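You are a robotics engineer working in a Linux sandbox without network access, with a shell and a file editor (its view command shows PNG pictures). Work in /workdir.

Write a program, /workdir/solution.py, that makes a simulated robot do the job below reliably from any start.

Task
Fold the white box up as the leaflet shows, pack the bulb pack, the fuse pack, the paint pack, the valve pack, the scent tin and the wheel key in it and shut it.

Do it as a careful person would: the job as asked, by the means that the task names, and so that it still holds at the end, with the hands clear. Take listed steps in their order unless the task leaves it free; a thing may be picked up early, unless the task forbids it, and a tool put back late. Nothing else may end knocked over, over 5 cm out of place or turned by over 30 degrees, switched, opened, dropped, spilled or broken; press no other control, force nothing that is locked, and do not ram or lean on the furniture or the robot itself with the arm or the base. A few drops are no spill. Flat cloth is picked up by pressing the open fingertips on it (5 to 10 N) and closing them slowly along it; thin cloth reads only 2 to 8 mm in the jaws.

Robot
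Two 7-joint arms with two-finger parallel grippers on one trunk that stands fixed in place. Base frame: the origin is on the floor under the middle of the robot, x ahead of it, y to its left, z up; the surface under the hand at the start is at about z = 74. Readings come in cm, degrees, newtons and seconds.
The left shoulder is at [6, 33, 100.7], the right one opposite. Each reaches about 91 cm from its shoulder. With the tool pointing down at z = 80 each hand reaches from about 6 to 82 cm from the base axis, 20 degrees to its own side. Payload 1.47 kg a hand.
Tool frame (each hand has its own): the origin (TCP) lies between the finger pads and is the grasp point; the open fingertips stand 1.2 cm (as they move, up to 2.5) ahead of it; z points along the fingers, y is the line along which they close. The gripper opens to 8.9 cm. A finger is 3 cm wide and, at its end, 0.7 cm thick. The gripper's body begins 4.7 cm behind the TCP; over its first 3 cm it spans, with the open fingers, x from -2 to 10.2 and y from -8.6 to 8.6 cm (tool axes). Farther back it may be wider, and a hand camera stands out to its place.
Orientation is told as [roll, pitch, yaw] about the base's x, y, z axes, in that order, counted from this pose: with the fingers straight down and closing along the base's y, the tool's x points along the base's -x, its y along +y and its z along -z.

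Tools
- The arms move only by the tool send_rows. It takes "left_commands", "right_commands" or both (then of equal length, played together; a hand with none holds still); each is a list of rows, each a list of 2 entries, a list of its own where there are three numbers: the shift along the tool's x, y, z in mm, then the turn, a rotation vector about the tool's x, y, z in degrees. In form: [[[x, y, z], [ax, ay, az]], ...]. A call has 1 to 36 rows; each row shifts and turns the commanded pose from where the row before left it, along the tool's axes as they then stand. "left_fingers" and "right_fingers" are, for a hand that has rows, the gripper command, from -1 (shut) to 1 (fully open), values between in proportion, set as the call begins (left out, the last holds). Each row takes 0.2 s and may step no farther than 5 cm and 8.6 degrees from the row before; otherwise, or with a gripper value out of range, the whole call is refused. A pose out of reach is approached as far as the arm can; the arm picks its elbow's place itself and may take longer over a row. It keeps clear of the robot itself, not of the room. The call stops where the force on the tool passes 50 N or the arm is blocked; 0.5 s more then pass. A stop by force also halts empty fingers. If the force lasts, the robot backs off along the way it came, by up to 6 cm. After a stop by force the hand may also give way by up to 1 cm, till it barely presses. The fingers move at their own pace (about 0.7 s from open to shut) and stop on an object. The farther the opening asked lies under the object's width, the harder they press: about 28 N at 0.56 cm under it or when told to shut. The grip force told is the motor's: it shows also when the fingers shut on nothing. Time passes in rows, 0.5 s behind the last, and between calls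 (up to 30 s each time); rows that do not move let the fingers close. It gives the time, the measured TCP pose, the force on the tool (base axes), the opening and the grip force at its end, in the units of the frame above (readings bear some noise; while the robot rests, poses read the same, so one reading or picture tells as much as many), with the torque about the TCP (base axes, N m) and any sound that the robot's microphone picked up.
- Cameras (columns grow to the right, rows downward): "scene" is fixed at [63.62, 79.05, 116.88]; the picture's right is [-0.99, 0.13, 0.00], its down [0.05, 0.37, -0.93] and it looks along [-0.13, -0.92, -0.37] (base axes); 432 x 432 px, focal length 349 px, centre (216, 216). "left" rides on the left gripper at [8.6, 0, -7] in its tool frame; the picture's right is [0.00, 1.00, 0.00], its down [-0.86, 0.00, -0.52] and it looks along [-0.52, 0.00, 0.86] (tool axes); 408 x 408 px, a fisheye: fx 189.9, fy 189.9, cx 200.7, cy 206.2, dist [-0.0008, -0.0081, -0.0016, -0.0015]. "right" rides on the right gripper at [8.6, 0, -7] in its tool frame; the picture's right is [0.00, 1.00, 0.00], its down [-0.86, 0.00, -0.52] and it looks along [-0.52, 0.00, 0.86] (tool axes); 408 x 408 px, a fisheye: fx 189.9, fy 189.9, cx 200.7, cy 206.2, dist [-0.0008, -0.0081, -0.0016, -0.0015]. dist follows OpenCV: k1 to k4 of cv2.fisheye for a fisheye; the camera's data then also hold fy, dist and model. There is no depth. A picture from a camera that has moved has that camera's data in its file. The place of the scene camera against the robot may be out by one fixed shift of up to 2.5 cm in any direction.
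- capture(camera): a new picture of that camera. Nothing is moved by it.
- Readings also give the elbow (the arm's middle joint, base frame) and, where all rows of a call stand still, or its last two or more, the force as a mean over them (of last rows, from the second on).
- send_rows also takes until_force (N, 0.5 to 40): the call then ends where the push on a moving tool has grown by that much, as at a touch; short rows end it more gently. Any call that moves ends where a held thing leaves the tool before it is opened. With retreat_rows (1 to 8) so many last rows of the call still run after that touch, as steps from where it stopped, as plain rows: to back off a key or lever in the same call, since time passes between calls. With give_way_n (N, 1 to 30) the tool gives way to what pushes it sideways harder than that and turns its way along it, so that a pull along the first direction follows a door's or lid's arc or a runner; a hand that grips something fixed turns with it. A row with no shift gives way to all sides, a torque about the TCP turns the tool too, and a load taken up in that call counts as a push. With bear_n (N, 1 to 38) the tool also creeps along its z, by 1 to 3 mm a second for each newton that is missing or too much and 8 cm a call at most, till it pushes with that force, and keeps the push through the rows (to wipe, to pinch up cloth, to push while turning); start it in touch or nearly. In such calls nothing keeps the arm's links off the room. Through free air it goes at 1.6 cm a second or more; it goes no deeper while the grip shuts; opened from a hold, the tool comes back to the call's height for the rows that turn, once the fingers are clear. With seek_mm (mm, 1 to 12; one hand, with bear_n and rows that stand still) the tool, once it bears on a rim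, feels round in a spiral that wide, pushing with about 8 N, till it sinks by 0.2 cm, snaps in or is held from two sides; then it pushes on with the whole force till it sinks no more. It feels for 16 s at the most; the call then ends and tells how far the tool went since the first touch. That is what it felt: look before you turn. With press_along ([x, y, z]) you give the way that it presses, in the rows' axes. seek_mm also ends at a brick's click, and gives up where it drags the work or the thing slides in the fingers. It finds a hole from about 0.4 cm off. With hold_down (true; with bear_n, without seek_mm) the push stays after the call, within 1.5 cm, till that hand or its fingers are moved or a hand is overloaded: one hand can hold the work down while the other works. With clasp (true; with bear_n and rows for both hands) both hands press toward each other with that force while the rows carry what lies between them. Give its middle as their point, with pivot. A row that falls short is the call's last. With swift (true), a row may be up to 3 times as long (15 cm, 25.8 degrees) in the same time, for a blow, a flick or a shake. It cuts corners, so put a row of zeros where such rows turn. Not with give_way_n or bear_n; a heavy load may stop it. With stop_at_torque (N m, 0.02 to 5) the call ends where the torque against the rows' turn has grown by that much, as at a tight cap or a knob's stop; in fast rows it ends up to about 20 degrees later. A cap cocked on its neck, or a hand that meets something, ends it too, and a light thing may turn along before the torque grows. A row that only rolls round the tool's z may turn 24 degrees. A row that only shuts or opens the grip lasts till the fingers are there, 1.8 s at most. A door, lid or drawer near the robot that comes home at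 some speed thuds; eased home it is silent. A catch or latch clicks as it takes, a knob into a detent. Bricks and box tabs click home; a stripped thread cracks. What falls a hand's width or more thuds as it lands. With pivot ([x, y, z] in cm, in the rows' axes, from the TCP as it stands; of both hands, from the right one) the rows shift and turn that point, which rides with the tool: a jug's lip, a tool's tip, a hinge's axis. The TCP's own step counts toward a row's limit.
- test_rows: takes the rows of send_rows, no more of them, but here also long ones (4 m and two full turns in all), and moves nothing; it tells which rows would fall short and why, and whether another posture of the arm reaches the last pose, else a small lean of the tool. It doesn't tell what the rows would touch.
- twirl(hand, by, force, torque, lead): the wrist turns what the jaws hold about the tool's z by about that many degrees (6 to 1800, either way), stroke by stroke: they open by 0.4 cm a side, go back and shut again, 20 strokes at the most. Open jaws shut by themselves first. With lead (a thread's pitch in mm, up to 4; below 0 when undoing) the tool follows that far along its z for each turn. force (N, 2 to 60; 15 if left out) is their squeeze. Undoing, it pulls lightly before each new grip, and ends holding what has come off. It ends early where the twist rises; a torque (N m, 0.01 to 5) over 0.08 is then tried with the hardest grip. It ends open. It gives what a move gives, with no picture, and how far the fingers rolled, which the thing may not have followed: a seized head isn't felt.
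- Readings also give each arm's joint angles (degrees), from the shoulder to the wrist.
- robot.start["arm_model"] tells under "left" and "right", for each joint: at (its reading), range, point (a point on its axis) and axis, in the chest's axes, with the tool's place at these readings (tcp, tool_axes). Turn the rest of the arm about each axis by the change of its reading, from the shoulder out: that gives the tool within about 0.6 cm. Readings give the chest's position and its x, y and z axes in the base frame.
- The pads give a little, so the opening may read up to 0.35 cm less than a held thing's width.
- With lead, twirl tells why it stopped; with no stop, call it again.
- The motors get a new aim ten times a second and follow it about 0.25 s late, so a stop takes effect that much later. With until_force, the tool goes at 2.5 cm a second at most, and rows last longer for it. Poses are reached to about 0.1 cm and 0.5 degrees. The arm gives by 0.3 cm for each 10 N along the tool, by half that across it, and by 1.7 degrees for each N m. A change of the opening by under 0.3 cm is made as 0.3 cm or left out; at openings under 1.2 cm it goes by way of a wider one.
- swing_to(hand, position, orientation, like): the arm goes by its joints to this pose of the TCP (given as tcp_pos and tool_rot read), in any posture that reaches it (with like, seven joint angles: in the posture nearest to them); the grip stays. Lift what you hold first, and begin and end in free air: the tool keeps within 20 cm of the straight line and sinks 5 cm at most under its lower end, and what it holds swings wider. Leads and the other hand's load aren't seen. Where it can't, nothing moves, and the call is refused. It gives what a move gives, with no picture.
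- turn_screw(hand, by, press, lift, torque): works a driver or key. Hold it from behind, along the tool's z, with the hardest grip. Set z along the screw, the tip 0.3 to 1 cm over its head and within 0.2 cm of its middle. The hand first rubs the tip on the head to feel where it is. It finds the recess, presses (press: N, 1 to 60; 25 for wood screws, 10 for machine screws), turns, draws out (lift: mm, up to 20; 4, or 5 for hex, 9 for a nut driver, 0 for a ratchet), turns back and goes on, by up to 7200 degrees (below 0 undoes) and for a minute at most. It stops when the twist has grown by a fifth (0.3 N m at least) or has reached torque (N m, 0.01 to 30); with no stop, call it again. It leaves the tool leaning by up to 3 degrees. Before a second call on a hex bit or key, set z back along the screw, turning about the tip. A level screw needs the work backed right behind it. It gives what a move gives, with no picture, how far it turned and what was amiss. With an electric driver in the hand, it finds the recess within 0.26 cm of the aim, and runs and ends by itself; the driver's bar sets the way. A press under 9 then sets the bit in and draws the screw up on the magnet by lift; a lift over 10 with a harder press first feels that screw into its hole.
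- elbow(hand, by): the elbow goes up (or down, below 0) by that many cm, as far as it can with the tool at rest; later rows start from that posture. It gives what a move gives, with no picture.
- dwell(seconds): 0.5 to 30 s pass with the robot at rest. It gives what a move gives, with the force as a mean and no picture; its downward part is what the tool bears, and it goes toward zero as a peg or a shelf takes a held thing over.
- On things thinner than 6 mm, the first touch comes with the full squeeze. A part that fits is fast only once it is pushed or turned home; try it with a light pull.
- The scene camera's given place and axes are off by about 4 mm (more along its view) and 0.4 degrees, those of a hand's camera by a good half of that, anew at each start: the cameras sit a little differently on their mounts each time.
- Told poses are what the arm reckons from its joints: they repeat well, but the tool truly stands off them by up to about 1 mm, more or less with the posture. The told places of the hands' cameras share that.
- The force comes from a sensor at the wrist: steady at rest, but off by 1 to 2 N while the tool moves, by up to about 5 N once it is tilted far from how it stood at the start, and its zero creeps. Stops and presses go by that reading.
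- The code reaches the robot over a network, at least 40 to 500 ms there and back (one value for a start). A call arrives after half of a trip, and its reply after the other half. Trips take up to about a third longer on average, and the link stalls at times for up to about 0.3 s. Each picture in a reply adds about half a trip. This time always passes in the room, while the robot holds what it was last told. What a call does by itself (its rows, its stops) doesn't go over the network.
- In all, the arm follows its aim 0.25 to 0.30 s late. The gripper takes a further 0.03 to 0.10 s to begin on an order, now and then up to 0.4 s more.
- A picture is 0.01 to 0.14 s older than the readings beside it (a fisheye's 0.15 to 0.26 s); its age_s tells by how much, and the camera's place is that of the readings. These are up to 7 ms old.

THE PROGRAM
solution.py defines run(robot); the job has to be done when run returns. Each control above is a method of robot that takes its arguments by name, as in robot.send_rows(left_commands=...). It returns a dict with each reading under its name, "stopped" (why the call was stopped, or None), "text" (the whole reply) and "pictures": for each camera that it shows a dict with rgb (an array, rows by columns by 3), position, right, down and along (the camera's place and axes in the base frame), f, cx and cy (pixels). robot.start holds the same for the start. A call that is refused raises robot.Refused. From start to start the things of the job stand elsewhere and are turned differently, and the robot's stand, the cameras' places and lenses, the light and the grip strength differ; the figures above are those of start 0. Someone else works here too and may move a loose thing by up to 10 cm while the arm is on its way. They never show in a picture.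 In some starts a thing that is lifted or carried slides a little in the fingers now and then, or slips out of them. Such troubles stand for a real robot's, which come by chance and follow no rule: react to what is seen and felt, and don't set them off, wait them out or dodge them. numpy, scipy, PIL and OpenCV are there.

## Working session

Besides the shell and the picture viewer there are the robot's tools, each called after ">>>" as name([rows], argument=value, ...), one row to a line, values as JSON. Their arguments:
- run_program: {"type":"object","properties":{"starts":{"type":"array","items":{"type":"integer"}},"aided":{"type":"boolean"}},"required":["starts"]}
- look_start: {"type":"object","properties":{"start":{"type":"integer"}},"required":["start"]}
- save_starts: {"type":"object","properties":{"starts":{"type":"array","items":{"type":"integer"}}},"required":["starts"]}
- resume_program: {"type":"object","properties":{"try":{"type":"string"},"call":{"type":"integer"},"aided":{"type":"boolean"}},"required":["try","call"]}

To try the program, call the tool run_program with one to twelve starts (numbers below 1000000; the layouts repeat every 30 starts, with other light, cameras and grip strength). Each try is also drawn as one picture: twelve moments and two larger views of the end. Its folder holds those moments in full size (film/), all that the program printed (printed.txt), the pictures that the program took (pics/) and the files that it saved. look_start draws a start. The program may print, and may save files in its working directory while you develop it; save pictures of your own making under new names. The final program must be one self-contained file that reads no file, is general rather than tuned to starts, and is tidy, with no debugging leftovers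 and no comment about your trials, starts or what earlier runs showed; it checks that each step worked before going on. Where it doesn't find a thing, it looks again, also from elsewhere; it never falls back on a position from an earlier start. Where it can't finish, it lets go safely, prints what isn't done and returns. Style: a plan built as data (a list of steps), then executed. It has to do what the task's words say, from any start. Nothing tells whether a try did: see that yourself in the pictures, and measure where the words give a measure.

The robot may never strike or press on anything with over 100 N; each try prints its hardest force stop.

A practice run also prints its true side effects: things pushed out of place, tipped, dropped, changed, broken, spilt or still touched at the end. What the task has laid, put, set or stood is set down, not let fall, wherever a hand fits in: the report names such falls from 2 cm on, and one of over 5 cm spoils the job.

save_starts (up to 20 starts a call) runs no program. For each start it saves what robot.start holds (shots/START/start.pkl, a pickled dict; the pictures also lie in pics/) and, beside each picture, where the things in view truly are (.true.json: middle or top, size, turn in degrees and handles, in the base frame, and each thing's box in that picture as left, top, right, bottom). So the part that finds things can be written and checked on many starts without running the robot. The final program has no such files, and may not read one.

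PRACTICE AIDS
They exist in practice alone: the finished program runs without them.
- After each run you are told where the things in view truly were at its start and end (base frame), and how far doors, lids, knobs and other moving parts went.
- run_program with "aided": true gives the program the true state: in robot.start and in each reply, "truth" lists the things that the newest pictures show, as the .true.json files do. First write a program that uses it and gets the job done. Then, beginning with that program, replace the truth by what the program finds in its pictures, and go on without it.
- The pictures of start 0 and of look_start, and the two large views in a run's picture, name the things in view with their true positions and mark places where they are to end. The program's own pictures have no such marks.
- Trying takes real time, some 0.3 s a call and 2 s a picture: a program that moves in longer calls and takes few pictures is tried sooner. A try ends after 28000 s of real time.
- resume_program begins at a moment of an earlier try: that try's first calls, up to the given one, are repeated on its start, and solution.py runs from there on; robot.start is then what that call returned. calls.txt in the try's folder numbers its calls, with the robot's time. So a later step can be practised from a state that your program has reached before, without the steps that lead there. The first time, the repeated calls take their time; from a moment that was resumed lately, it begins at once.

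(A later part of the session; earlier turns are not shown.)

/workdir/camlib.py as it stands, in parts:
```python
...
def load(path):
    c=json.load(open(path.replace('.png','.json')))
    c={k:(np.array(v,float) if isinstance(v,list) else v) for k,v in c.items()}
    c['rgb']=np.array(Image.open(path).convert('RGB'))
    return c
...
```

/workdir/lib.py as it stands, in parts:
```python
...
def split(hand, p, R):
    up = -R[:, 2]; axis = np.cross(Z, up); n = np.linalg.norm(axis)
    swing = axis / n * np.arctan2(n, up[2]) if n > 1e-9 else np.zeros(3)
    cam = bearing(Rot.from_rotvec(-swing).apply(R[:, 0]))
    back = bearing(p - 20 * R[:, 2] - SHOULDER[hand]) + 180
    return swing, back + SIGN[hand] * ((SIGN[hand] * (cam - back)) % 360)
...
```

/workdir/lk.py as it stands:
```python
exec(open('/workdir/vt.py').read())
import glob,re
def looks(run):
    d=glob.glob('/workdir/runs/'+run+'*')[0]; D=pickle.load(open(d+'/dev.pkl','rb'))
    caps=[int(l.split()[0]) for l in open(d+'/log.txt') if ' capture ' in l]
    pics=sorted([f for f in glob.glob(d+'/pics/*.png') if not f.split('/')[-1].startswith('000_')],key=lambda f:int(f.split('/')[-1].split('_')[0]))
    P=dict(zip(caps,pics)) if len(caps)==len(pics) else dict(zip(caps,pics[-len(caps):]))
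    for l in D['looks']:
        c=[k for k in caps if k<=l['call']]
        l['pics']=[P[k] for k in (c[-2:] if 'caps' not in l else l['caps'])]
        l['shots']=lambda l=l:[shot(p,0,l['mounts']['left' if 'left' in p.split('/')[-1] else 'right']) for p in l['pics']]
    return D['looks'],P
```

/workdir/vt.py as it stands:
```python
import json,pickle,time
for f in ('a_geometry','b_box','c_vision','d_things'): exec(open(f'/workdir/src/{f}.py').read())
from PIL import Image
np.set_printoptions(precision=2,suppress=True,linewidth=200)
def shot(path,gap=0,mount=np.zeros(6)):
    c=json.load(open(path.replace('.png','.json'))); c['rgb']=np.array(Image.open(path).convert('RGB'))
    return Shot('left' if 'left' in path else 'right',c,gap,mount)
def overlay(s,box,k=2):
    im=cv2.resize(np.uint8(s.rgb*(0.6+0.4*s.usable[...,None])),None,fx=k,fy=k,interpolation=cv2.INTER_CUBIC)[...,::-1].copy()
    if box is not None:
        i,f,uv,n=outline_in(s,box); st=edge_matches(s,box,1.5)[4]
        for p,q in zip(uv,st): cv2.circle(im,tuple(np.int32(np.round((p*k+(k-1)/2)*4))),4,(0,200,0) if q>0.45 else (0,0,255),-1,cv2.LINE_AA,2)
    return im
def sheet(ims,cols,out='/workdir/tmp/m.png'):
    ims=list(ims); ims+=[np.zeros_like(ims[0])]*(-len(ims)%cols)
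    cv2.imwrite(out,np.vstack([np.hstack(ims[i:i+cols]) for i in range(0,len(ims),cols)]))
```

>>> run_program(starts=[91,92,93,94,95,96,97,98,99,100,101,102])

```text
start 91: the program ran to its end; ended at 1173 s after 560 calls; force stops 0; side effects: none; picture: runs/078_start91/film.png
truly, at the start (base frame, cm): white box middle [62.6, -14.9, 74.1], turned -6.0 degrees; bulb pack middle [80.9, -36.2, 75.7], turned -39.0 degrees; white box inside top [62.6, -14.8, 74.3], turned -6.0 degrees; fuse pack middle [68.1, -47.3, 75.0], turned 18.0 degrees; paint pack middle [52.2, -49.0, 75.3], turned 111.0 degrees; valve pack middle [57.4, 39.4, 75.1], turned -100.0 degrees; scent tin middle [81.6, 18.1, 75.3], turned -147.0 degrees; wheel key middle [48.2, 5.9, 75.8], turned -166.0 degrees; white box left front ear middle [49.0, -24.3, 74.1], turned to -0.0 degrees (shut 90.0, open 0.0); white box inner wall middle [60.9, -30.9, 74.1], turned to -0.0 degrees (shut 90.0, open 0.0); white box wall top middle [61.2, -28.2, 74.1], turned to -0.0 degrees (shut 90.0, open 0.0); white box front wall middle [61.5, -25.5, 74.1], turned to -0.0 degrees (shut 90.0, open 0.0); white box left lid wing middle [53.3, 7.1, 74.1], turned to 0.0 degrees (shut 90.0, open 0.0); white box left side middle [50.1, -13.6, 74.1], turned to 0.0 degrees (shut 90.0, open 0.0); white box left back ear middle [51.2, -3.2, 74.1], turned to 0.0 degrees (shut 90.0, open 0.0); white box lid flap middle [65.8, 15.1, 74.1], turned to 0.0 degrees (shut 90.0, open 0.0)
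truly, at the end (base frame, cm): white box inside top [57.8, -9.1, 74.3], turned 0.0 degrees; white box wall top middle [57.7, -17.1, 79.0], turned to 89.0 degrees (shut 90.0, open 0.0); white box front wall middle [57.7, -17.4, 76.6], turned to 89.4 degrees (shut 90.0, open 0.0); white box inner wall middle [57.7, -16.7, 76.6], turned to 90.2 degrees (shut 90.0, open 0.0); white box left side middle [47.6, -9.2, 76.6], turned to 89.6 degrees (shut 90.0, open 0.0); white box left lid wing middle [48.0, -8.7, 76.8], turned to 89.5 degrees (shut 90.0, open 0.0); white box lid flap middle [57.7, -16.3, 76.4], turned to 85.0 degrees (shut 90.0, open 0.0); white box lid middle [57.8, -8.5, 78.6], turned to 94.7 degrees (shut 90.0, open 0.0); white box back wall middle [57.8, -1.0, 76.6], turned to 87.5 degrees (shut 90.0, open 0.0); white box right lid wing middle [67.4, -8.8, 76.8], turned to 92.9 degrees (shut 90.0, open 0.0); white box right side middle [67.9, -9.3, 76.6], turned to 89.6 degrees (shut 90.0, open 0.0)
truly, parts that move: white box left front ear turns from 90 (shut) to 0 (open) degrees: -0 at the start, -8.6 to 140 on the way, 89.6 at the end; white box inner wall turns from 90 (shut) to 0 (open) degrees: -0 at the start, -0 to 109.2 on the way, 90.2 at the end; white box wall top turns from 90 (shut) to 0 (open) degrees: -0 at the start, -0 to 97.9 on the way, 89 at the end; white box front wall turns from 90 (shut) to 0 (open) degrees: -0 at the start, -0 to 90.6 on the way, 89.4 at the end; white box left lid wing turns from 90 (shut) to 0 (open) degrees: 0 at the start, 0 to 149.9 on the way, 89.5 at the end; white box left side turns from 90 (shut) to 0 (open) degrees: 0 at the start, 0 to 138.6 on the way, 89.6 at the end; white box left back ear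 turns from 90 (shut) to 0 (open) degrees: 0 at the start, -8.6 to 144.5 on the way, 89.5 at the end; white box lid flap turns from 90 (shut) to 0 (open) degrees: 0 at the start, 0 to 106.1 on the way, 85 at the end
While trying to make room for the folding: a thing slipped out of the fingers.
The box is folded, packed and shut.

start 92: the program ran to its end; ended at 1247 s after 534 calls; force stops 0; side effects: none; picture: runs/078_start92/film.png
truly, at the start (base frame, cm): white box middle [60.8, 14.4, 74.1], turned 160.0 degrees; bulb pack middle [76.1, -24.8, 75.7], turned -33.0 degrees; white box inside top [60.7, 14.2, 74.3], turned 160.0 degrees; fuse pack middle [48.9, -29.3, 75.0], turned 179.0 degrees; paint pack middle [62.6, -38.9, 75.3], turned -169.0 degrees; valve pack middle [80.5, 35.5, 75.1], turned -160.0 degrees; scent tin middle [48.5, 38.4, 75.3], turned 30.0 degrees; wheel key middle [50.8, 46.3, 75.8], turned 175.0 degrees; white box right front ear middle [52.5, 28.7, 74.1], turned to -0.0 degrees (shut 90.0, open 0.0); white box right side middle [48.9, 18.6, 74.1], turned to 0.0 degrees (shut 90.0, open 0.0); white box right lid wing middle [42.8, -1.5, 74.1], turned to 0.0 degrees (shut 90.0, open 0.0); white box wall top middle [65.2, 26.9, 74.1], turned to -0.0 degrees (shut 90.0, open 0.0); white box inner wall middle [66.1, 29.4, 74.1], turned to 0.0 degrees (shut 90.0, open 0.0); white box lid flap middle [50.6, -14.1, 74.1], turned to 0.0 degrees (shut 90.0, open 0.0); white box front wall middle [64.3, 24.3, 74.1], turned to -0.0 degrees (shut 90.0, open 0.0); white box lid middle [53.8, -5.1, 74.1], turned to 0.0 degrees (shut 90.0, open 0.0)
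truly, at the end (base frame, cm): white box inside top [52.7, 8.8, 74.3], turned 180.0 degrees; white box wall top middle [52.7, 16.9, 79.0], turned to 88.8 degrees (shut 90.0, open 0.0); white box front wall middle [52.7, 17.2, 76.6], turned to 89.4 degrees (shut 90.0, open 0.0); white box inner wall middle [52.7, 16.5, 76.6], turned to 90.3 degrees (shut 90.0, open 0.0); white box lid flap middle [52.7, 16.0, 76.4], turned to 85.0 degrees (shut 90.0, open 0.0); white box lid middle [52.7, 8.3, 78.6], turned to 94.7 degrees (shut 90.0, open 0.0); white box right side middle [42.5, 9.0, 76.6], turned to 89.6 degrees (shut 90.0, open 0.0); white box left lid wing middle [62.4, 8.5, 76.8], turned to 89.7 degrees (shut 90.0, open 0.0); white box left side middle [62.9, 9.0, 76.6], turned to 89.6 degrees (shut 90.0, open 0.0); white box back wall middle [52.7, 0.7, 76.6], turned to 87.5 degrees (shut 90.0, open 0.0)
truly, parts that move: white box right front ear turns from 90 (shut) to 0 (open) degrees: -0 at the start, -8.6 to 137.9 on the way, 89.6 at the end; white box right side turns from 90 (shut) to 0 (open) degrees: 0 at the start, 0 to 138.6 on the way, 89.6 at the end; white box right lid wing turns from 90 (shut) to 0 (open) degrees: 0 at the start, 0 to 149.7 on the way, 89.3 at the end; white box wall top turns from 90 (shut) to 0 (open) degrees: -0 at the start, -0 to 98.2 on the way, 88.8 at the end; white box inner wall turns from 90 (shut) to 0 (open) degrees: 0 at the start, 0 to 109 on the way, 90.3 at the end; white box lid flap turns from 90 (shut) to 0 (open) degrees: 0 at the start, 0 to 106.7 on the way, 85 at the end; white box front wall turns from 90 (shut) to 0 (open) degrees: -0 at the start, -0 to 90.6 on the way, 89.4 at the end; white box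 lid turns from 90 (shut) to 0 (open) degrees: 0 at the start, -1.5 to 94.7 on the way, 94.7 at the end
The box is folded, packed and shut.

start 93: the program ran to its end; ended at 1253 s after 556 calls; force stops 0; side effects: none; picture: runs/078_start93/film.png
truly, at the start (base frame, cm): white box middle [64.6, -5.6, 74.1], turned 15.0 degrees; bulb pack middle [55.4, -37.5, 75.7], turned 102.0 degrees; white box inside top [64.6, -5.4, 74.3], turned 15.0 degrees; fuse pack middle [68.3, -33.9, 75.0], turned -54.0 degrees; paint pack middle [84.5, -22.2, 75.3], turned 15.0 degrees; valve pack middle [72.8, 37.0, 75.1], turned 16.0 degrees; scent tin middle [59.4, 33.1, 75.3], turned -167.0 degrees; wheel key middle [51.3, 43.5, 75.8], turned -65.0 degrees; white box lid flap middle [56.6, 23.6, 74.1], turned to 0.0 degrees (shut 90.0, open 0.0); white box left lid wing middle [47.9, 11.6, 74.1], turned to 0.0 degrees (shut 90.0, open 0.0); white box lid middle [59.2, 14.3, 74.1], turned to 0.0 degrees (shut 90.0, open 0.0); white box left front ear middle [55.4, -19.2, 74.1], turned to -0.0 degrees (shut 90.0, open 0.0); white box back wall middle [61.8, 4.6, 74.1], turned to -0.0 degrees (shut 90.0, open 0.0); white box left back ear middle [49.7, 1.3, 74.1], turned to 0.0 degrees (shut 90.0, open 0.0); white box right lid wing middle [70.2, 17.7, 74.1], turned to 0.0 degrees (shut 90.0, open 0.0); white box inner wall middle [68.9, -21.0, 74.1], turned to -0.0 degrees (shut 90.0, open 0.0)
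truly, at the end (base frame, cm): white box inside top [57.7, -8.8, 74.3], turned 0.0 degrees; white box wall top middle [57.8, -16.9, 79.0], turned to 89.3 degrees (shut 90.0, open 0.0); white box front wall middle [57.8, -17.2, 76.6], turned to 89.4 degrees (shut 90.0, open 0.0); white box inner wall middle [57.8, -16.5, 76.6], turned to 89.9 degrees (shut 90.0, open 0.0); white box left side middle [47.6, -9.0, 76.6], turned to 89.6 degrees (shut 90.0, open 0.0); white box lid flap middle [57.8, -16.0, 76.4], turned to 85.0 degrees (shut 90.0, open 0.0); white box lid middle [57.7, -8.3, 78.6], turned to 94.7 degrees (shut 90.0, open 0.0); white box back wall middle [57.7, -0.7, 76.6], turned to 87.5 degrees (shut 90.0, open 0.0); white box right lid wing middle [67.4, -8.5, 76.8], turned to 92.0 degrees (shut 90.0, open 0.0); white box right side middle [67.9, -8.9, 76.6], turned to 89.6 degrees (shut 90.0, open 0.0)
truly, parts that move: white box lid flap turns from 90 (shut) to 0 (open) degrees: 0 at the start, 0 to 103.1 on the way, 85 at the end; white box left lid wing turns from 90 (shut) to 0 (open) degrees: 0 at the start, 0 to 149.9 on the way, 89.3 at the end; white box lid turns from 90 (shut) to 0 (open) degrees: 0 at the start, -1.5 to 94.7 on the way, 94.7 at the end; white box left front ear turns from 90 (shut) to 0 (open) degrees: -0 at the start, -6.9 to 139.6 on the way, 89.6 at the end; white box back wall turns from 90 (shut) to 0 (open) degrees: -0 at the start, -1.2 to 90.5 on the way, 87.5 at the end; white box left back ear turns from 90 (shut) to 0 (open) degrees: 0 at the start, -6.9 to 142.3 on the way, 89.5 at the end; white box right lid wing turns from 90 (shut) to 0 (open) degrees: 0 at the start, 0 to 154.9 on the way, 92 at the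 end; white box inner wall turns from 90 (shut) to 0 (open) degrees: -0 at the start, -0 to 108.7 on the way, 89.9 at the end
While trying to pack the bulb pack: a thing slipped out of the fingers.
The box is folded, packed and shut.

start 94: the program ran to its end; ended at 1341 s after 542 calls; force stops 0; side effects: none; picture: runs/078_start94/film.png
truly, at the start (base frame, cm): white box middle [55.6, -17.9, 74.1], turned 2.0 degrees; bulb pack middle [65.3, -46.0, 75.7], turned 78.0 degrees; white box inside top [55.6, -17.7, 74.3], turned 2.0 degrees; fuse pack middle [54.7, -50.1, 75.0], turned 64.0 degrees; paint pack middle [40.7, -52.1, 75.3], turned 60.0 degrees; valve pack middle [74.1, 22.4, 75.1], turned 137.0 degrees; scent tin middle [54.4, 23.7, 75.3], turned -152.0 degrees; wheel key middle [70.4, 36.3, 75.8], turned 120.0 degrees; white box left front ear middle [43.5, -29.1, 74.1], turned to -0.0 degrees (shut 90.0, open 0.0); white box left side middle [43.1, -18.4, 74.1], turned to 0.0 degrees (shut 90.0, open 0.0); white box front wall middle [56.0, -28.5, 74.1], turned to -0.0 degrees (shut 90.0, open 0.0); white box wall top middle [56.1, -31.2, 74.1], turned to -0.0 degrees (shut 90.0, open 0.0); white box inner wall middle [56.2, -33.9, 74.1], turned to 0.0 degrees (shut 90.0, open 0.0); white box left lid wing middle [43.3, 2.6, 74.1], turned to 0.0 degrees (shut 90.0, open 0.0); white box left back ear middle [42.7, -7.8, 74.1], turned to 0.0 degrees (shut 90.0, open 0.0); white box lid middle [54.9, 2.7, 74.1], turned to 0.0 degrees (shut 90.0, open 0.0)
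truly, at the end (base frame, cm): white box inside top [47.8, -9.0, 74.3], turned 0.0 degrees; white box wall top middle [47.8, -17.0, 79.0], turned to 88.7 degrees (shut 90.0, open 0.0); white box front wall middle [47.8, -17.3, 76.6], turned to 89.4 degrees (shut 90.0, open 0.0); white box inner wall middle [47.8, -16.6, 76.6], turned to 90.4 degrees (shut 90.0, open 0.0); white box lid flap middle [47.8, -16.1, 76.4], turned to 85.0 degrees (shut 90.0, open 0.0); white box lid middle [47.8, -8.4, 78.6], turned to 94.7 degrees (shut 90.0, open 0.0); white box left side middle [37.7, -9.0, 76.6], turned to 89.6 degrees (shut 90.0, open 0.0); white box right lid wing middle [57.4, -8.7, 76.8], turned to 93.1 degrees (shut 90.0, open 0.0); white box right side middle [58.0, -9.2, 76.6], turned to 89.6 degrees (shut 90.0, open 0.0); white box back wall middle [47.9, -0.9, 76.6], turned to 87.5 degrees (shut 90.0, open 0.0)
truly, parts that move: white box left front ear turns from 90 (shut) to 0 (open) degrees: -0 at the start, -8 to 136.3 on the way, 89.6 at the end; white box left side turns from 90 (shut) to 0 (open) degrees: 0 at the start, 0 to 138.4 on the way, 89.6 at the end; white box front wall turns from 90 (shut) to 0 (open) degrees: -0 at the start, -0 to 90.6 on the way, 89.4 at the end; white box wall top turns from 90 (shut) to 0 (open) degrees: -0 at the start, -0 to 98.1 on the way, 88.7 at the end; white box inner wall turns from 90 (shut) to 0 (open) degrees: 0 at the start, 0 to 109 on the way, 90.4 at the end; white box left lid wing turns from 90 (shut) to 0 (open) degrees: 0 at the start, 0 to 150.2 on the way, 89.8 at the end; white box left back ear turns from 90 (shut) to 0 (open) degrees: 0 at the start, -8 to 141.5 on the way, 89.4 at the end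; white box lid turns from 90 (shut) to 0 (open) degrees: 0 at the start, -1.5 to 94.7 on the way, 94.7 at the end
While trying to make room for the folding: the scent tin is not in the grip.
While trying to make room for the folding: the scent tin is not where it was.
The box is folded, packed and shut.

start 95: the program ran to its end; ended at 1215 s after 557 calls; force stops 0; side effects: none; picture: runs/078_start95/film.png
truly, at the start (base frame, cm): white box middle [54.5, -8.8, 74.1], turned 37.0 degrees; bulb pack middle [44.7, -30.1, 75.7], turned 22.0 degrees; white box inside top [54.4, -8.7, 74.3], turned 37.0 degrees; fuse pack middle [60.0, -41.8, 75.0], turned 37.0 degrees; paint pack middle [57.2, -55.0, 75.3], turned -41.0 degrees; valve pack middle [66.1, 24.3, 75.1], turned 74.0 degrees; scent tin middle [41.2, 27.3, 75.3], turned -169.0 degrees; wheel key middle [52.1, 25.9, 75.8], turned -17.0 degrees; white box left side middle [44.4, -16.4, 74.1], turned to 0.0 degrees (shut 90.0, open 0.0); white box right lid wing middle [51.1, 14.9, 74.1], turned to 0.0 degrees (shut 90.0, open 0.0); white box lid middle [42.1, 7.7, 74.1], turned to -0.0 degrees (shut 90.0, open 0.0); white box right back ear middle [58.2, 7.1, 74.1], turned to 0.0 degrees (shut 90.0, open 0.0); white box left front ear middle [50.9, -24.9, 74.1], turned to -0.0 degrees (shut 90.0, open 0.0); white box back wall middle [48.1, -0.3, 74.1], turned to -0.0 degrees (shut 90.0, open 0.0); white box left back ear middle [38.1, -7.9, 74.1], turned to 0.0 degrees (shut 90.0, open 0.0); white box lid flap middle [36.3, 15.4, 74.1], turned to 0.0 degrees (shut 90.0, open 0.0)
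truly, at the end (base frame, cm): white box inside top [47.9, -9.0, 74.3], turned 0.0 degrees; white box wall top middle [47.9, -17.1, 79.0], turned to 89.1 degrees (shut 90.0, open 0.0); white box front wall middle [47.9, -17.4, 76.6], turned to 89.4 degrees (shut 90.0, open 0.0); white box inner wall middle [47.9, -16.7, 76.6], turned to 90.1 degrees (shut 90.0, open 0.0); white box lid flap middle [47.9, -16.2, 76.4], turned to 84.9 degrees (shut 90.0, open 0.0); white box lid middle [47.9, -8.5, 78.6], turned to 94.7 degrees (shut 90.0, open 0.0); white box left side middle [37.7, -9.2, 76.6], turned to 89.6 degrees (shut 90.0, open 0.0); white box right lid wing middle [57.5, -8.8, 76.8], turned to 92.8 degrees (shut 90.0, open 0.0); white box right side middle [58.0, -9.3, 76.6], turned to 89.6 degrees (shut 90.0, open 0.0); white box back wall middle [47.9, -1.0, 76.6], turned to 87.5 degrees (shut 90.0, open 0.0)
truly, parts that move: white box left side turns from 90 (shut) to 0 (open) degrees: 0 at the start, 0 to 135 on the way, 89.6 at the end; white box right lid wing turns from 90 (shut) to 0 (open) degrees: 0 at the start, 0 to 156.2 on the way, 92.8 at the end; white box lid turns from 90 (shut) to 0 (open) degrees: -0 at the start, -1.6 to 94.7 on the way, 94.7 at the end; white box right back ear turns from 90 (shut) to 0 (open) degrees: 0 at the start, -9.9 to 140.9 on the way, 89.4 at the end; white box left front ear turns from 90 (shut) to 0 (open) degrees: -0 at the start, -1.4 to 138.4 on the way, 89.6 at the end; white box back wall turns from 90 (shut) to 0 (open) degrees: -0 at the start, -0 to 90.6 on the way, 87.5 at the end; white box left back ear turns from 90 (shut) to 0 (open) degrees: 0 at the start, -1.5 to 144.2 on the way, 89.5 at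 the end; white box lid flap turns from 90 (shut) to 0 (open) degrees: 0 at the start, 0 to 103.5 on the way, 84.9 at the end
While trying to make room for the folding: a thing slipped out of the fingers.
The box is folded, packed and shut.

start 96: the program ran to its end; ended at 1191 s after 558 calls; force stops 0; side effects: none; picture: runs/078_start96/film.png
truly, at the start (base frame, cm): white box middle [61.3, 2.9, 74.1], turned -23.0 degrees; bulb pack middle [68.7, -33.4, 75.7], turned -169.0 degrees; white box inside top [61.3, 3.0, 74.3], turned -23.0 degrees; fuse pack middle [49.6, -23.8, 75.0], turned 19.0 degrees; paint pack middle [54.1, -40.2, 75.3], turned 73.0 degrees; valve pack middle [65.2, 52.1, 75.1], turned -35.0 degrees; scent tin middle [71.4, 36.8, 75.3], turned 44.0 degrees; wheel key middle [48.5, 43.7, 75.8], turned -66.0 degrees; white box left back ear middle [53.9, 17.5, 74.1], turned to 0.0 degrees (shut 90.0, open 0.0); white box left lid wing middle [58.9, 26.7, 74.1], turned to 0.0 degrees (shut 90.0, open 0.0); white box left side middle [49.7, 7.8, 74.1], turned to 0.0 degrees (shut 90.0, open 0.0); white box inner wall middle [55.0, -11.8, 74.1], turned to 0.0 degrees (shut 90.0, open 0.0); white box left front ear middle [45.5, -2.0, 74.1], turned to -0.0 degrees (shut 90.0, open 0.0); white box wall top middle [56.0, -9.3, 74.1], turned to -0.0 degrees (shut 90.0, open 0.0); white box front wall middle [57.1, -6.8, 74.1], turned to -0.0 degrees (shut 90.0, open 0.0); white box lid middle [69.4, 21.8, 74.1], turned to 0.0 degrees (shut 90.0, open 0.0)
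truly, at the end (base frame, cm): white box inside top [52.8, -8.8, 74.3], turned 0.0 degrees; white box wall top middle [52.8, -16.8, 79.0], turned to 88.5 degrees (shut 90.0, open 0.0); white box front wall middle [52.8, -17.2, 76.6], turned to 89.4 degrees (shut 90.0, open 0.0); white box inner wall middle [52.8, -16.4, 76.6], turned to 90.6 degrees (shut 90.0, open 0.0); white box lid flap middle [52.8, -16.0, 76.4], turned to 85.0 degrees (shut 90.0, open 0.0); white box lid middle [52.8, -8.3, 78.7], turned to 94.7 degrees (shut 90.0, open 0.0); white box left side middle [42.6, -9.0, 76.6], turned to 89.6 degrees (shut 90.0, open 0.0); white box right lid wing middle [62.4, -8.5, 76.8], turned to 92.7 degrees (shut 90.0, open 0.0); white box right side middle [62.9, -8.9, 76.6], turned to 89.6 degrees (shut 90.0, open 0.0); white box back wall middle [52.7, -0.7, 76.6], turned to 87.5 degrees (shut 90.0, open 0.0)
truly, parts that move: white box left back ear turns from 90 (shut) to 0 (open) degrees: 0 at the start, -10.2 to 140.6 on the way, 89.5 at the end; white box left lid wing turns from 90 (shut) to 0 (open) degrees: 0 at the start, 0 to 150.1 on the way, 89.5 at the end; white box left side turns from 90 (shut) to 0 (open) degrees: 0 at the start, 0 to 139.4 on the way, 89.6 at the end; white box inner wall turns from 90 (shut) to 0 (open) degrees: 0 at the start, 0 to 109 on the way, 90.6 at the end; white box left front ear turns from 90 (shut) to 0 (open) degrees: -0 at the start, -10.2 to 137.6 on the way, 89.6 at the end; white box wall top turns from 90 (shut) to 0 (open) degrees: -0 at the start, -0 to 97.8 on the way, 88.5 at the end; white box front wall turns from 90 (shut) to 0 (open) degrees: -0 at the start, -0 to 90.6 on the way, 89.4 at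 the end; white box lid turns from 90 (shut) to 0 (open) degrees: 0 at the start, -1.5 to 94.7 on the way, 94.7 at the end
The box is folded, packed and shut.

start 97: the program ran to its end; ended at 1278 s after 544 calls; force stops 1, the hardest at 70 N; side effects: none; picture: runs/078_start97/film.png
truly, at the start (base frame, cm): white box middle [57.3, -21.2, 74.1], turned 0.0 degrees; bulb pack middle [42.4, -41.3, 75.7], turned -30.0 degrees; white box inside top [57.3, -21.0, 74.3], turned 0.0 degrees; fuse pack middle [70.6, -40.9, 75.0], turned 107.0 degrees; paint pack middle [81.1, -46.0, 75.3], turned -165.0 degrees; valve pack middle [69.5, 29.3, 75.1], turned -23.0 degrees; scent tin middle [51.7, 23.0, 75.3], turned 63.0 degrees; wheel key middle [42.0, 18.7, 75.8], turned 20.0 degrees; white box left lid wing middle [45.7, -0.3, 74.1], turned to 0.0 degrees (shut 90.0, open 0.0); white box left back ear middle [44.7, -10.7, 74.1], turned to 0.0 degrees (shut 90.0, open 0.0); white box lid flap middle [57.3, 9.0, 74.1], turned to 0.0 degrees (shut 90.0, open 0.0); white box lid middle [57.3, -0.6, 74.1], turned to 0.0 degrees (shut 90.0, open 0.0); white box back wall middle [57.3, -10.6, 74.1], turned to -0.0 degrees (shut 90.0, open 0.0); white box left side middle [44.7, -21.2, 74.1], turned to 0.0 degrees (shut 90.0, open 0.0); white box left front ear middle [44.7, -31.9, 74.1], turned to -0.0 degrees (shut 90.0, open 0.0)
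truly, at the end (base frame, cm): white box inside top [47.7, -8.9, 74.3], turned 0.0 degrees; white box wall top middle [47.7, -16.9, 79.0], turned to 89.4 degrees (shut 90.0, open 0.0); white box front wall middle [47.7, -17.3, 76.6], turned to 89.4 degrees (shut 90.0, open 0.0); white box inner wall middle [47.7, -16.6, 76.6], turned to 89.7 degrees (shut 90.0, open 0.0); white box lid flap middle [47.7, -16.1, 76.3], turned to 85.2 degrees (shut 90.0, open 0.0); white box lid middle [47.7, -8.4, 78.6], turned to 94.6 degrees (shut 90.0, open 0.0); white box left side middle [37.6, -9.1, 76.6], turned to 89.6 degrees (shut 90.0, open 0.0); white box right lid wing middle [57.5, -8.6, 76.8], turned to 89.3 degrees (shut 90.0, open 0.0); white box right side middle [57.9, -9.1, 76.6], turned to 89.6 degrees (shut 90.0, open 0.0); white box back wall middle [47.7, -0.8, 76.6], turned to 87.9 degrees (shut 90.0, open 0.0)
truly, parts that move: white box left lid wing turns from 90 (shut) to 0 (open) degrees: 0 at the start, 0 to 150 on the way, 89.6 at the end; white box left back ear turns from 90 (shut) to 0 (open) degrees: 0 at the start, -9.1 to 143.8 on the way, 89.4 at the end; white box lid flap turns from 90 (shut) to 0 (open) degrees: 0 at the start, 0 to 115.1 on the way, 85.2 at the end; white box lid turns from 90 (shut) to 0 (open) degrees: 0 at the start, -1.7 to 94.6 on the way, 94.6 at the end; white box back wall turns from 90 (shut) to 0 (open) degrees: -0 at the start, -0 to 90.5 on the way, 87.9 at the end; white box left side turns from 90 (shut) to 0 (open) degrees: 0 at the start, 0 to 138.9 on the way, 89.6 at the end; white box left front ear turns from 90 (shut) to 0 (open) degrees: -0 at the start, -9.1 to 135.5 on the way, 89.6 at the end;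 white box right lid wing turns from 90 (shut) to 0 (open) degrees: 0 at the start, 0 to 149.6 on the way, 89.3 at the end
While trying to fold the flap in: the arm was stopped: stopped in row 3 (left hand): the force on the tool passed its limit at 70 N (the readings are from after the stop); the commanded pose is now the measured one.
While trying to pack the wheel key: the wheel key is not in the grip.
The box is folded, packed and shut.

start 98: the program ran to its end; ended at 1233 s after 566 calls; force stops 0; side effects: none; picture: runs/078_start98/film.png
truly, at the start (base frame, cm): white box middle [58.1, -1.5, 74.1], turned 2.0 degrees; bulb pack middle [64.9, -37.3, 75.7], turned 71.0 degrees; white box inside top [58.1, -1.4, 74.3], turned 2.0 degrees; fuse pack middle [79.7, -39.0, 75.0], turned 17.0 degrees; paint pack middle [74.9, -28.6, 75.3], turned 149.0 degrees; valve pack middle [82.7, 43.5, 75.1], turned 165.0 degrees; scent tin middle [59.6, 40.9, 75.3], turned -165.0 degrees; wheel key middle [53.2, 46.5, 75.8], turned 174.0 degrees; white box left front ear middle [46.0, -12.8, 74.1], turned to -0.0 degrees (shut 90.0, open 0.0); white box left side middle [45.5, -2.1, 74.1], turned to 0.0 degrees (shut 90.0, open 0.0); white box front wall middle [58.5, -12.1, 74.1], turned to -0.0 degrees (shut 90.0, open 0.0); white box wall top middle [58.6, -14.8, 74.1], turned to -0.0 degrees (shut 90.0, open 0.0); white box inner wall middle [58.8, -17.5, 74.1], turned to -0.0 degrees (shut 90.0, open 0.0); white box left back ear middle [45.1, 8.5, 74.1], turned to 0.0 degrees (shut 90.0, open 0.0); white box back wall middle [57.7, 9.0, 74.1], turned to -0.0 degrees (shut 90.0, open 0.0); white box right front ear middle [71.1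, -11.8, 74.1], turned to -0.0 degrees (shut 90.0, open 0.0)
truly, at the end (base frame, cm): white box inside top [57.9, -9.0, 74.3], turned 0.0 degrees; white box wall top middle [57.9, -17.0, 79.0], turned to 87.8 degrees (shut 90.0, open 0.0); white box front wall middle [57.9, -17.3, 76.6], turned to 89.4 degrees (shut 90.0, open 0.0); white box inner wall middle [57.9, -16.6, 76.6], turned to 91.4 degrees (shut 90.0, open 0.0); white box left side middle [47.7, -9.1, 76.6], turned to 89.6 degrees (shut 90.0, open 0.0); white box lid flap middle [57.9, -16.2, 76.3], turned to 84.7 degrees (shut 90.0, open 0.0); white box lid middle [57.9, -8.4, 78.6], turned to 94.9 degrees (shut 90.0, open 0.0); white box back wall middle [57.9, -0.9, 76.6], turned to 87.5 degrees (shut 90.0, open 0.0); white box right lid wing middle [67.5, -8.7, 76.8], turned to 92.7 degrees (shut 90.0, open 0.0); white box right side middle [68.1, -9.2, 76.6], turned to 89.6 degrees (shut 90.0, open 0.0)
truly, parts that move: white box left front ear turns from 90 (shut) to 0 (open) degrees: -0 at the start, -7.5 to 141 on the way, 89.6 at the end; white box left side turns from 90 (shut) to 0 (open) degrees: 0 at the start, 0 to 138.1 on the way, 89.6 at the end; white box front wall turns from 90 (shut) to 0 (open) degrees: -0 at the start, -0 to 90.6 on the way, 89.4 at the end; white box wall top turns from 90 (shut) to 0 (open) degrees: -0 at the start, -0 to 98.1 on the way, 87.8 at the end; white box inner wall turns from 90 (shut) to 0 (open) degrees: -0 at the start, -0 to 109.2 on the way, 91.4 at the end; white box left back ear turns from 90 (shut) to 0 (open) degrees: 0 at the start, -7.5 to 140.6 on the way, 89.7 at the end; white box back wall turns from 90 (shut) to 0 (open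) degrees: -0 at the start, -1.5 to 90.5 on the way, 87.5 at the end; white box right front ear turns from 90 (shut) to 0 (open) degrees: -0 at the start, -10.5 to 139 on the way, 89.6 at the end
While trying to pack the fuse pack: a thing slipped out of the fingers.
The box is folded, packed and shut.

start 99: the program ran to its end; ended at 1329 s after 568 calls; force stops 0; side effects: none; picture: runs/078_start99/film.png
truly, at the start (base frame, cm): white box middle [61.4, 8.6, 74.1], turned -11.0 degrees; bulb pack middle [63.4, -23.0, 75.7], turned -13.0 degrees; white box inside top [61.4, 8.8, 74.3], turned -11.0 degrees; fuse pack middle [50.6, -13.8, 75.0], turned -40.0 degrees; paint pack middle [50.8, -31.6, 75.3], turned 141.0 degrees; valve pack middle [46.2, 34.3, 75.1], turned -74.0 degrees; scent tin middle [69.0, 52.9, 75.3], turned -2.0 degrees; wheel key middle [54.8, 41.0, 75.8], turned 72.0 degrees; white box left front ear middle [47.0, 0.4, 74.1], turned to -0.0 degrees (shut 90.0, open 0.0); white box inner wall middle [58.4, -7.1, 74.1], turned to 0.0 degrees (shut 90.0, open 0.0); white box wall top middle [58.9, -4.5, 74.1], turned to -0.0 degrees (shut 90.0, open 0.0); white box front wall middle [59.4, -1.8, 74.1], turned to -0.0 degrees (shut 90.0, open 0.0); white box left back ear middle [51.0, 21.3, 74.1], turned to 0.0 degrees (shut 90.0, open 0.0); white box left side middle [49.0, 10.9, 74.1], turned to 0.0 degrees (shut 90.0, open 0.0); white box left lid wing middle [53.9, 31.3, 74.1], turned to 0.0 degrees (shut 90.0, open 0.0); white box back wall middle [63.3, 19.0, 74.1], turned to -0.0 degrees (shut 90.0, open 0.0)
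truly, at the end (base frame, cm): white box inside top [52.8, -8.8, 74.3], turned 0.0 degrees; white box wall top middle [52.8, -16.8, 79.0], turned to 88.9 degrees (shut 90.0, open 0.0); white box front wall middle [52.8, -17.2, 76.6], turned to 89.4 degrees (shut 90.0, open 0.0); white box inner wall middle [52.8, -16.5, 76.6], turned to 90.3 degrees (shut 90.0, open 0.0); white box lid flap middle [52.8, -16.0, 76.4], turned to 85.0 degrees (shut 90.0, open 0.0); white box lid middle [52.8, -8.3, 78.6], turned to 94.7 degrees (shut 90.0, open 0.0); white box left lid wing middle [43.1, -8.6, 76.8], turned to 89.4 degrees (shut 90.0, open 0.0); white box left side middle [42.6, -9.0, 76.6], turned to 89.6 degrees (shut 90.0, open 0.0); white box right lid wing middle [62.4, -8.5, 76.8], turned to 92.1 degrees (shut 90.0, open 0.0); white box right side middle [63.0, -8.9, 76.6], turned to 89.6 degrees (shut 90.0, open 0.0); white box back wall middle [52.8, -0.7, 76.6], turned to 87.5 degrees (shut 90.0, open 0.0)
truly, parts that move: white box left front ear turns from 90 (shut) to 0 (open) degrees: -0 at the start, -9 to 139.9 on the way, 89.6 at the end; white box inner wall turns from 90 (shut) to 0 (open) degrees: 0 at the start, 0 to 109 on the way, 90.3 at the end; white box wall top turns from 90 (shut) to 0 (open) degrees: -0 at the start, -0 to 97.8 on the way, 88.9 at the end; white box front wall turns from 90 (shut) to 0 (open) degrees: -0 at the start, -0 to 90.6 on the way, 89.4 at the end; white box left back ear turns from 90 (shut) to 0 (open) degrees: 0 at the start, -8.9 to 142.5 on the way, 89.5 at the end; white box left side turns from 90 (shut) to 0 (open) degrees: 0 at the start, 0 to 138.8 on the way, 89.6 at the end; white box left lid wing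 turns from 90 (shut) to 0 (open) degrees: 0 at the start, 0 to 149.8 on the way, 89.4 at the end; white box back wall turns from 90 (shut) to 0 (open) degrees: -0 at the start, -0 to 90.5 on the way, 87.5 at the end
The box is folded, packed and shut.

start 100: the program ran to its end; ended at 1225 s after 504 calls; force stops 0; side effects: none; picture: runs/078_start100/film.png
truly, at the start (base frame, cm): white box middle [56.3, -14.6, 74.1], turned -23.0 degrees; bulb pack middle [69.8, -34.7, 75.7], turned -73.0 degrees; white box inside top [56.4, -14.5, 74.3], turned -23.0 degrees; fuse pack middle [51.5, -41.6, 75.0], turned 131.0 degrees; paint pack middle [69.7, -43.1, 75.3], turned -24.0 degrees; valve pack middle [53.5, 29.4, 75.1], turned -110.0 degrees; scent tin middle [62.0, 37.1, 75.3], turned -103.0 degrees; wheel key middle [69.0, 36.2, 75.8], turned -168.0 degrees; white box left lid wing middle [54.0, 9.2, 74.1], turned to 0.0 degrees (shut 90.0, open 0.0); white box left back ear middle [49.0, 0.0, 74.1], turned to 0.0 degrees (shut 90.0, open 0.0); white box lid middle [64.5, 4.3, 74.1], turned to 0.0 degrees (shut 90.0, open 0.0); white box lid flap middle [68.3, 13.1, 74.1], turned to 0.0 degrees (shut 90.0, open 0.0); white box left side middle [44.8, -9.6, 74.1], turned to 0.0 degrees (shut 90.0, open 0.0); white box back wall middle [60.5, -4.9, 74.1], turned to -0.0 degrees (shut 90.0, open 0.0); white box left front ear middle [40.5, -19.5, 74.1], turned to -0.0 degrees (shut 90.0, open 0.0); white box right lid wing middle [75.2, 0.0, 74.1], turned to 0.0 degrees (shut 90.0, open 0.0)
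truly, at the end (base frame, cm): white box inside top [47.7, -8.8, 74.3], turned 0.0 degrees; white box wall top middle [47.7, -16.8, 79.0], turned to 88.1 degrees (shut 90.0, open 0.0); white box front wall middle [47.7, -17.2, 76.6], turned to 89.4 degrees (shut 90.0, open 0.0); white box inner wall middle [47.7, -16.4, 76.6], turned to 91.1 degrees (shut 90.0, open 0.0); white box lid flap middle [47.7, -16.1, 76.4], turned to 88.0 degrees (shut 90.0, open 0.0); white box lid middle [47.7, -8.5, 78.7], turned to 92.2 degrees (shut 90.0, open 0.0); white box left side middle [37.5, -9.0, 76.6], turned to 89.4 degrees (shut 90.0, open 0.0); white box right lid wing middle [57.4, -8.7, 76.8], turned to 89.2 degrees (shut 90.0, open 0.0); white box right side middle [57.8, -9.0, 76.6], turned to 89.4 degrees (shut 90.0, open 0.0); white box back wall middle [47.7, -0.8, 76.6], turned to 90.0 degrees (shut 90.0, open 0.0)
truly, parts that move: white box left lid wing turns from 90 (shut) to 0 (open) degrees: 0 at the start, 0 to 149.6 on the way, 89.4 at the end; white box left back ear turns from 90 (shut) to 0 (open) degrees: 0 at the start, -8.4 to 142.1 on the way, 89.6 at the end; white box lid turns from 90 (shut) to 0 (open) degrees: 0 at the start, -1.7 to 92.2 on the way, 92.2 at the end; white box lid flap turns from 90 (shut) to 0 (open) degrees: 0 at the start, 0 to 103 on the way, 88 at the end; white box left side turns from 90 (shut) to 0 (open) degrees: 0 at the start, 0 to 138.6 on the way, 89.4 at the end; white box back wall turns from 90 (shut) to 0 (open) degrees: -0 at the start, -0 to 90.5 on the way, 90 at the end; white box left front ear turns from 90 (shut) to 0 (open) degrees: -0 at the start, -8.5 to 138.8 on the way, 89.6 at the end; white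 box right lid wing turns from 90 (shut) to 0 (open) degrees: 0 at the start, 0 to 149.5 on the way, 89.2 at the end
The box is folded, packed and shut.

start 101: the program ran to its end; ended at 1261 s after 578 calls; force stops 0; side effects: none; picture: runs/078_start101/film.png
truly, at the start (base frame, cm): white box middle [60.2, -0.9, 74.1], turned 6.0 degrees; bulb pack middle [51.4, -27.2, 75.7], turned 108.0 degrees; white box inside top [60.1, -0.7, 74.3], turned 6.0 degrees; fuse pack middle [63.1, -29.7, 75.0], turned 114.0 degrees; paint pack middle [60.0, -39.5, 75.3], turned -68.0 degrees; valve pack middle [80.9, 16.1, 75.1], turned -5.0 degrees; scent tin middle [55.6, 43.9, 75.3], turned 16.0 degrees; wheel key middle [62.5, 33.3, 75.8], turned 139.0 degrees; white box left lid wing middle [46.4, 18.7, 74.1], turned to 0.0 degrees (shut 90.0, open 0.0); white box left back ear middle [46.6, 8.2, 74.1], turned to 0.0 degrees (shut 90.0, open 0.0); white box left front ear middle [48.8, -12.9, 74.1], turned to -0.0 degrees (shut 90.0, open 0.0); white box lid middle [58.0, 19.6, 74.1], turned to 0.0 degrees (shut 90.0, open 0.0); white box lid flap middle [56.9, 29.2, 74.1], turned to 0.0 degrees (shut 90.0, open 0.0); white box back wall middle [59.0, 9.6, 74.1], turned to -0.0 degrees (shut 90.0, open 0.0); white box left side middle [47.7, -2.2, 74.1], turned to 0.0 degrees (shut 90.0, open 0.0); white box inner wall middle [61.9, -16.8, 74.1], turned to -0.0 degrees (shut 90.0, open 0.0)
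truly, at the end (base frame, cm): white box inside top [52.8, -8.7, 74.3], turned 0.0 degrees; white box wall top middle [52.8, -16.8, 79.0], turned to 89.3 degrees (shut 90.0, open 0.0); white box front wall middle [52.8, -17.1, 76.6], turned to 89.4 degrees (shut 90.0, open 0.0); white box inner wall middle [52.8, -16.4, 76.6], turned to 89.9 degrees (shut 90.0, open 0.0); white box lid flap middle [52.8, -16.0, 76.3], turned to 85.9 degrees (shut 90.0, open 0.0); white box lid middle [52.8, -8.3, 78.6], turned to 93.9 degrees (shut 90.0, open 0.0); white box left side middle [42.6, -8.9, 76.6], turned to 89.6 degrees (shut 90.0, open 0.0); white box right lid wing middle [62.4, -8.5, 76.8], turned to 92.4 degrees (shut 90.0, open 0.0); white box right side middle [62.9, -8.9, 76.6], turned to 89.6 degrees (shut 90.0, open 0.0); white box back wall middle [52.8, -0.7, 76.6], turned to 88.5 degrees (shut 90.0, open 0.0)
truly, parts that move: white box left lid wing turns from 90 (shut) to 0 (open) degrees: 0 at the start, 0 to 150 on the way, 89.6 at the end; white box left back ear turns from 90 (shut) to 0 (open) degrees: 0 at the start, -7.6 to 141.4 on the way, 89.5 at the end; white box left front ear turns from 90 (shut) to 0 (open) degrees: -0 at the start, -7.6 to 139.2 on the way, 89.6 at the end; white box lid turns from 90 (shut) to 0 (open) degrees: 0 at the start, -1.5 to 93.9 on the way, 93.9 at the end; white box lid flap turns from 90 (shut) to 0 (open) degrees: 0 at the start, 0 to 108.6 on the way, 85.9 at the end; white box back wall turns from 90 (shut) to 0 (open) degrees: -0 at the start, -1.1 to 90.5 on the way, 88.5 at the end; white box left side turns from 90 (shut) to 0 (open) degrees: 0 at the start, 0 to 138.2 on the way, 89.6 at the end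; white box inner wall turns from 90 (shut) to 0 (open) degrees: -0 at the start, -0 to 108.9 on the way, 89.9 at the end
While trying to make room for the folding: the fingers met something at the bulb pack.
The box is folded, packed and shut.

start 102: the program ran to its end; ended at 1365 s after 558 calls; force stops 0; side effects: none; picture: runs/078_start102/film.png
truly, at the start (base frame, cm): white box middle [54.6, -20.2, 74.1], turned -1.0 degrees; bulb pack middle [68.9, -48.5, 75.7], turned 160.0 degrees; white box inside top [54.6, -20.1, 74.3], turned -1.0 degrees; fuse pack middle [39.7, -35.8, 75.0], turned -21.0 degrees; paint pack middle [50.3, -49.8, 75.3], turned -133.0 degrees; valve pack middle [57.1, 32.7, 75.1], turned -6.0 degrees; scent tin middle [47.6, 25.5, 75.3], turned -92.0 degrees; wheel key middle [73.1, 25.9, 75.8], turned 160.0 degrees; white box left lid wing middle [43.5, 0.9, 74.1], turned to 0.0 degrees (shut 90.0, open 0.0); white box lid flap middle [55.2, 10.0, 74.1], turned to 0.0 degrees (shut 90.0, open 0.0); white box inner wall middle [54.3, -36.2, 74.1], turned to 0.0 degrees (shut 90.0, open 0.0); white box lid middle [55.0, 0.4, 74.1], turned to 0.0 degrees (shut 90.0, open 0.0); white box wall top middle [54.3, -33.5, 74.1], turned to -0.0 degrees (shut 90.0, open 0.0); white box front wall middle [54.4, -30.8, 74.1], turned to -0.0 degrees (shut 90.0, open 0.0); white box left front ear middle [41.8, -30.7, 74.1], turned to -0.0 degrees (shut 90.0, open 0.0); white box left back ear middle [42.3, -9.5, 74.1], turned to 0.0 degrees (shut 90.0, open 0.0)
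truly, at the end (base frame, cm): white box inside top [48.0, -8.9, 74.3], turned 0.0 degrees; white box wall top middle [48.0, -17.0, 79.0], turned to 88.4 degrees (shut 90.0, open 0.0); white box front wall middle [48.0, -17.3, 76.6], turned to 89.4 degrees (shut 90.0, open 0.0); white box inner wall middle [48.0, -16.6, 76.6], turned to 90.7 degrees (shut 90.0, open 0.0); white box lid flap middle [48.0, -16.1, 76.3], turned to 84.8 degrees (shut 90.0, open 0.0); white box lid middle [48.0, -8.4, 78.6], turned to 94.9 degrees (shut 90.0, open 0.0); white box left side middle [37.9, -9.1, 76.6], turned to 89.7 degrees (shut 90.0, open 0.0); white box right lid wing middle [57.6, -8.7, 76.8], turned to 93.2 degrees (shut 90.0, open 0.0); white box right side middle [58.2, -9.2, 76.6], turned to 89.7 degrees (shut 90.0, open 0.0); white box back wall middle [48.1, -0.8, 76.6], turned to 87.5 degrees (shut 90.0, open 0.0)
truly, parts that move: white box left lid wing turns from 90 (shut) to 0 (open) degrees: 0 at the start, 0 to 150.4 on the way, 89.6 at the end; white box lid flap turns from 90 (shut) to 0 (open) degrees: 0 at the start, 0 to 107 on the way, 84.8 at the end; white box inner wall turns from 90 (shut) to 0 (open) degrees: 0 at the start, 0 to 108.8 on the way, 90.7 at the end; white box lid turns from 90 (shut) to 0 (open) degrees: 0 at the start, -1.6 to 94.9 on the way, 94.9 at the end; white box wall top turns from 90 (shut) to 0 (open) degrees: -0 at the start, -0 to 98.6 on the way, 88.4 at the end; white box front wall turns from 90 (shut) to 0 (open) degrees: -0 at the start, -0 to 91.3 on the way, 89.4 at the end; white box left front ear turns from 90 (shut) to 0 (open) degrees: -0 at the start, -8.1 to 141.3 on the way, 89.6 at the end; white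 box left back ear turns from 90 (shut) to 0 (open) degrees: 0 at the start, -8.1 to 141.4 on the way, 89.5 at the end
While trying to raise the back wall: the box seems to have been moved.
While trying to pack the paint pack: a thing slipped out of the fingers.
The box is folded, packed and shut.
```

```bash
cd /workdir; ls runs/078_start97 | head; ls runs/078_start97/pics | wc -l; head -5 runs/078_start97/calls.txt | cut -c1-300; grep -n -i "70 N\|limit" runs/078_start97/calls.txt | cut -c1-300; cat pv.py
```

```text
calls.txt
film
film.png
pics
printed.txt
solution.py
240
1 1.4 s send_rows
2 5.5 s swing_to
3 6.6 s send_rows
4 9.9 s swing_to
5 12.9 s send_rows
"""pv.py run call call ... : sheet of the pictures captured at these calls"""
exec(open('/workdir/lk.py').read())
import sys
L,P=looks(sys.argv[1]); ims=[]
for c in map(int,sys.argv[2:]):
    im=cv2.resize(cv2.imread(P[c]),None,fx=1.3,fy=1.3,interpolation=cv2.INTER_CUBIC)[:430]; cv2.putText(im,str(c)+P[c][-9:-4],(5,20),0,0.6,(0,255,255),2); ims.append(im)
sheet(ims,3)
```

```bash
cd /workdir; sed -n 300,365p runs/078_start97/calls.txt | tr '\n' ';'; echo; cat lk.py | head -30; ls runs/078_start97/pics | tail -4; ls runs/078_start97/film
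```

```text
300 692.5 s send_rows;301 693.4 s send_rows;302 706.2 s dwell;303 709.0 s send_rows;304 710.4 s send_rows;305 713.2 s send_rows;306 713.4 s capture;307 713.8 s capture;308 715.1 s send_rows;309 717.8 s swing_to;310 722.0 s send_rows;311 724.7 s send_rows;312 730.6 s send_rows;313 732.0 s send_rows;314 733.2 s send_rows;315 733.4 s capture;316 733.7 s capture;317 735.5 s send_rows;318 737.1 s send_rows;319 738.5 s send_rows;320 741.3 s send_rows;321 741.5 s capture;322 741.9 s capture;323 746.3 s send_rows;324 746.6 s capture;325 746.9 s capture;326 752.9 s send_rows;327 753.1 s capture;328 753.5 s capture;329 754.8 s send_rows;330 756.5 s swing_to;331 762.3 s send_rows;332 765.3 s send_rows;333 771.1 s send_rows;334 772.5 s send_rows;335 773.7 s send_rows;336 773.9 s capture;337 774.3 s capture;338 776.1 s send_rows;339 781.1 s send_rows;340 783.2 s send_rows;341 788.2 s send_rows;342 791.0 s dwell;343 793.4 s send_rows;344 794.8 s send_rows;345 797.6 s send_rows;346 797.8 s capture;347 798.2 s capture;348 803.3 s send_rows;349 805.7 s send_rows;350 811.4 s send_rows;351 812.8 s send_rows;352 813.8 s send_rows;353 814.0 s capture;354 814.3 s capture;355 816.5 s send_rows;356 820.9 s send_rows;357 826.7 s dwell;358 830.0 s send_rows;359 831.4 s send_rows;360 834.0 s send_rows;361 834.2 s capture;362 834.6 s capture;363 835.9 s send_rows;364 838.4 s swing_to;365 843.6 s send_rows;
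exec(open('/workdir/vt.py').read())
import glob,re
def looks(run):
    d=glob.glob('/workdir/runs/'+run+'*')[0]; D=pickle.load(open(d+'/dev.pkl','rb'))
    caps=[int(l.split()[0]) for l in open(d+'/log.txt') if ' capture ' in l]
    pics=sorted([f for f in glob.glob(d+'/pics/*.png') if not f.split('/')[-1].startswith('000_')],key=lambda f:int(f.split('/')[-1].split('_')[0]))
    P=dict(zip(caps,pics)) if len(caps)==len(pics) else dict(zip(caps,pics[-len(caps):]))
    for l in D['looks']:
        c=[k for k in caps if k<=l['call']]
        l['pics']=[P[k] for k in (c[-2:] if 'caps' not in l else l['caps'])]
        l['shots']=lambda l=l:[shot(p,0,l['mounts']['left' if 'left' in p.split('/')[-1] else 'right']) for p in l['pics']]
    return D['looks'],P
597_right.json
597_right.png
598_left.json
598_left.png
00_0s.png
01_39s.png
02_85s.png
03_132s.png
04_199s.png
05_286s.png
06_454s.png
07_630s.png
08_788s.png
09_923s.png
10_1141s.png
11_1278s.png
```

```bash
cd /workdir; python - <<'E'
import glob,cv2,json,numpy as np
d='runs/078_start97'
caps=[int(l.split()[0]) for l in open(d+'/calls.txt') if 'capture' in l]
pics=sorted([f for f in glob.glob(d+'/pics/*.png') if not f.split('/')[-1].startswith('000_')],key=lambda f:int(f.split('/')[-1].split('_')[0]))
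print(len(caps),len(pics)); P=dict(zip(caps,pics[-len(caps):]))
ims=[]
for c in (306,307,315,316,321,322):
    print(c,P[c],np.round(json.load(open(P[c][:-3]+'json'))['position'],1))
    im=cv2.resize(cv2.imread(P[c]),None,fx=1.2,fy=1.2,interpolation=cv2.INTER_CUBIC)[:420]; cv2.putText(im,str(c)+P[c][-9:-4],(5,20),0,0.6,(0,255,255),2); ims.append(im)
cv2.imwrite('tmp/m.png',np.vstack([np.hstack(ims[0::2]),np.hstack(ims[1::2])]))
E
```

```text
117 117
306 runs/078_start97/pics/354_right.png [ 45.3 -10.3  98. ]
307 runs/078_start97/pics/355_left.png [ 46.5  18.6 106.9]
315 runs/078_start97/pics/363_left.png [43.1 32.6 91.4]
316 runs/078_start97/pics/364_right.png [50.6  9.  82.4]
321 runs/078_start97/pics/369_right.png [ 45.4 -10.3  97.9]
322 runs/078_start97/pics/370_left.png [ 46.8  18.5 106.9]
```

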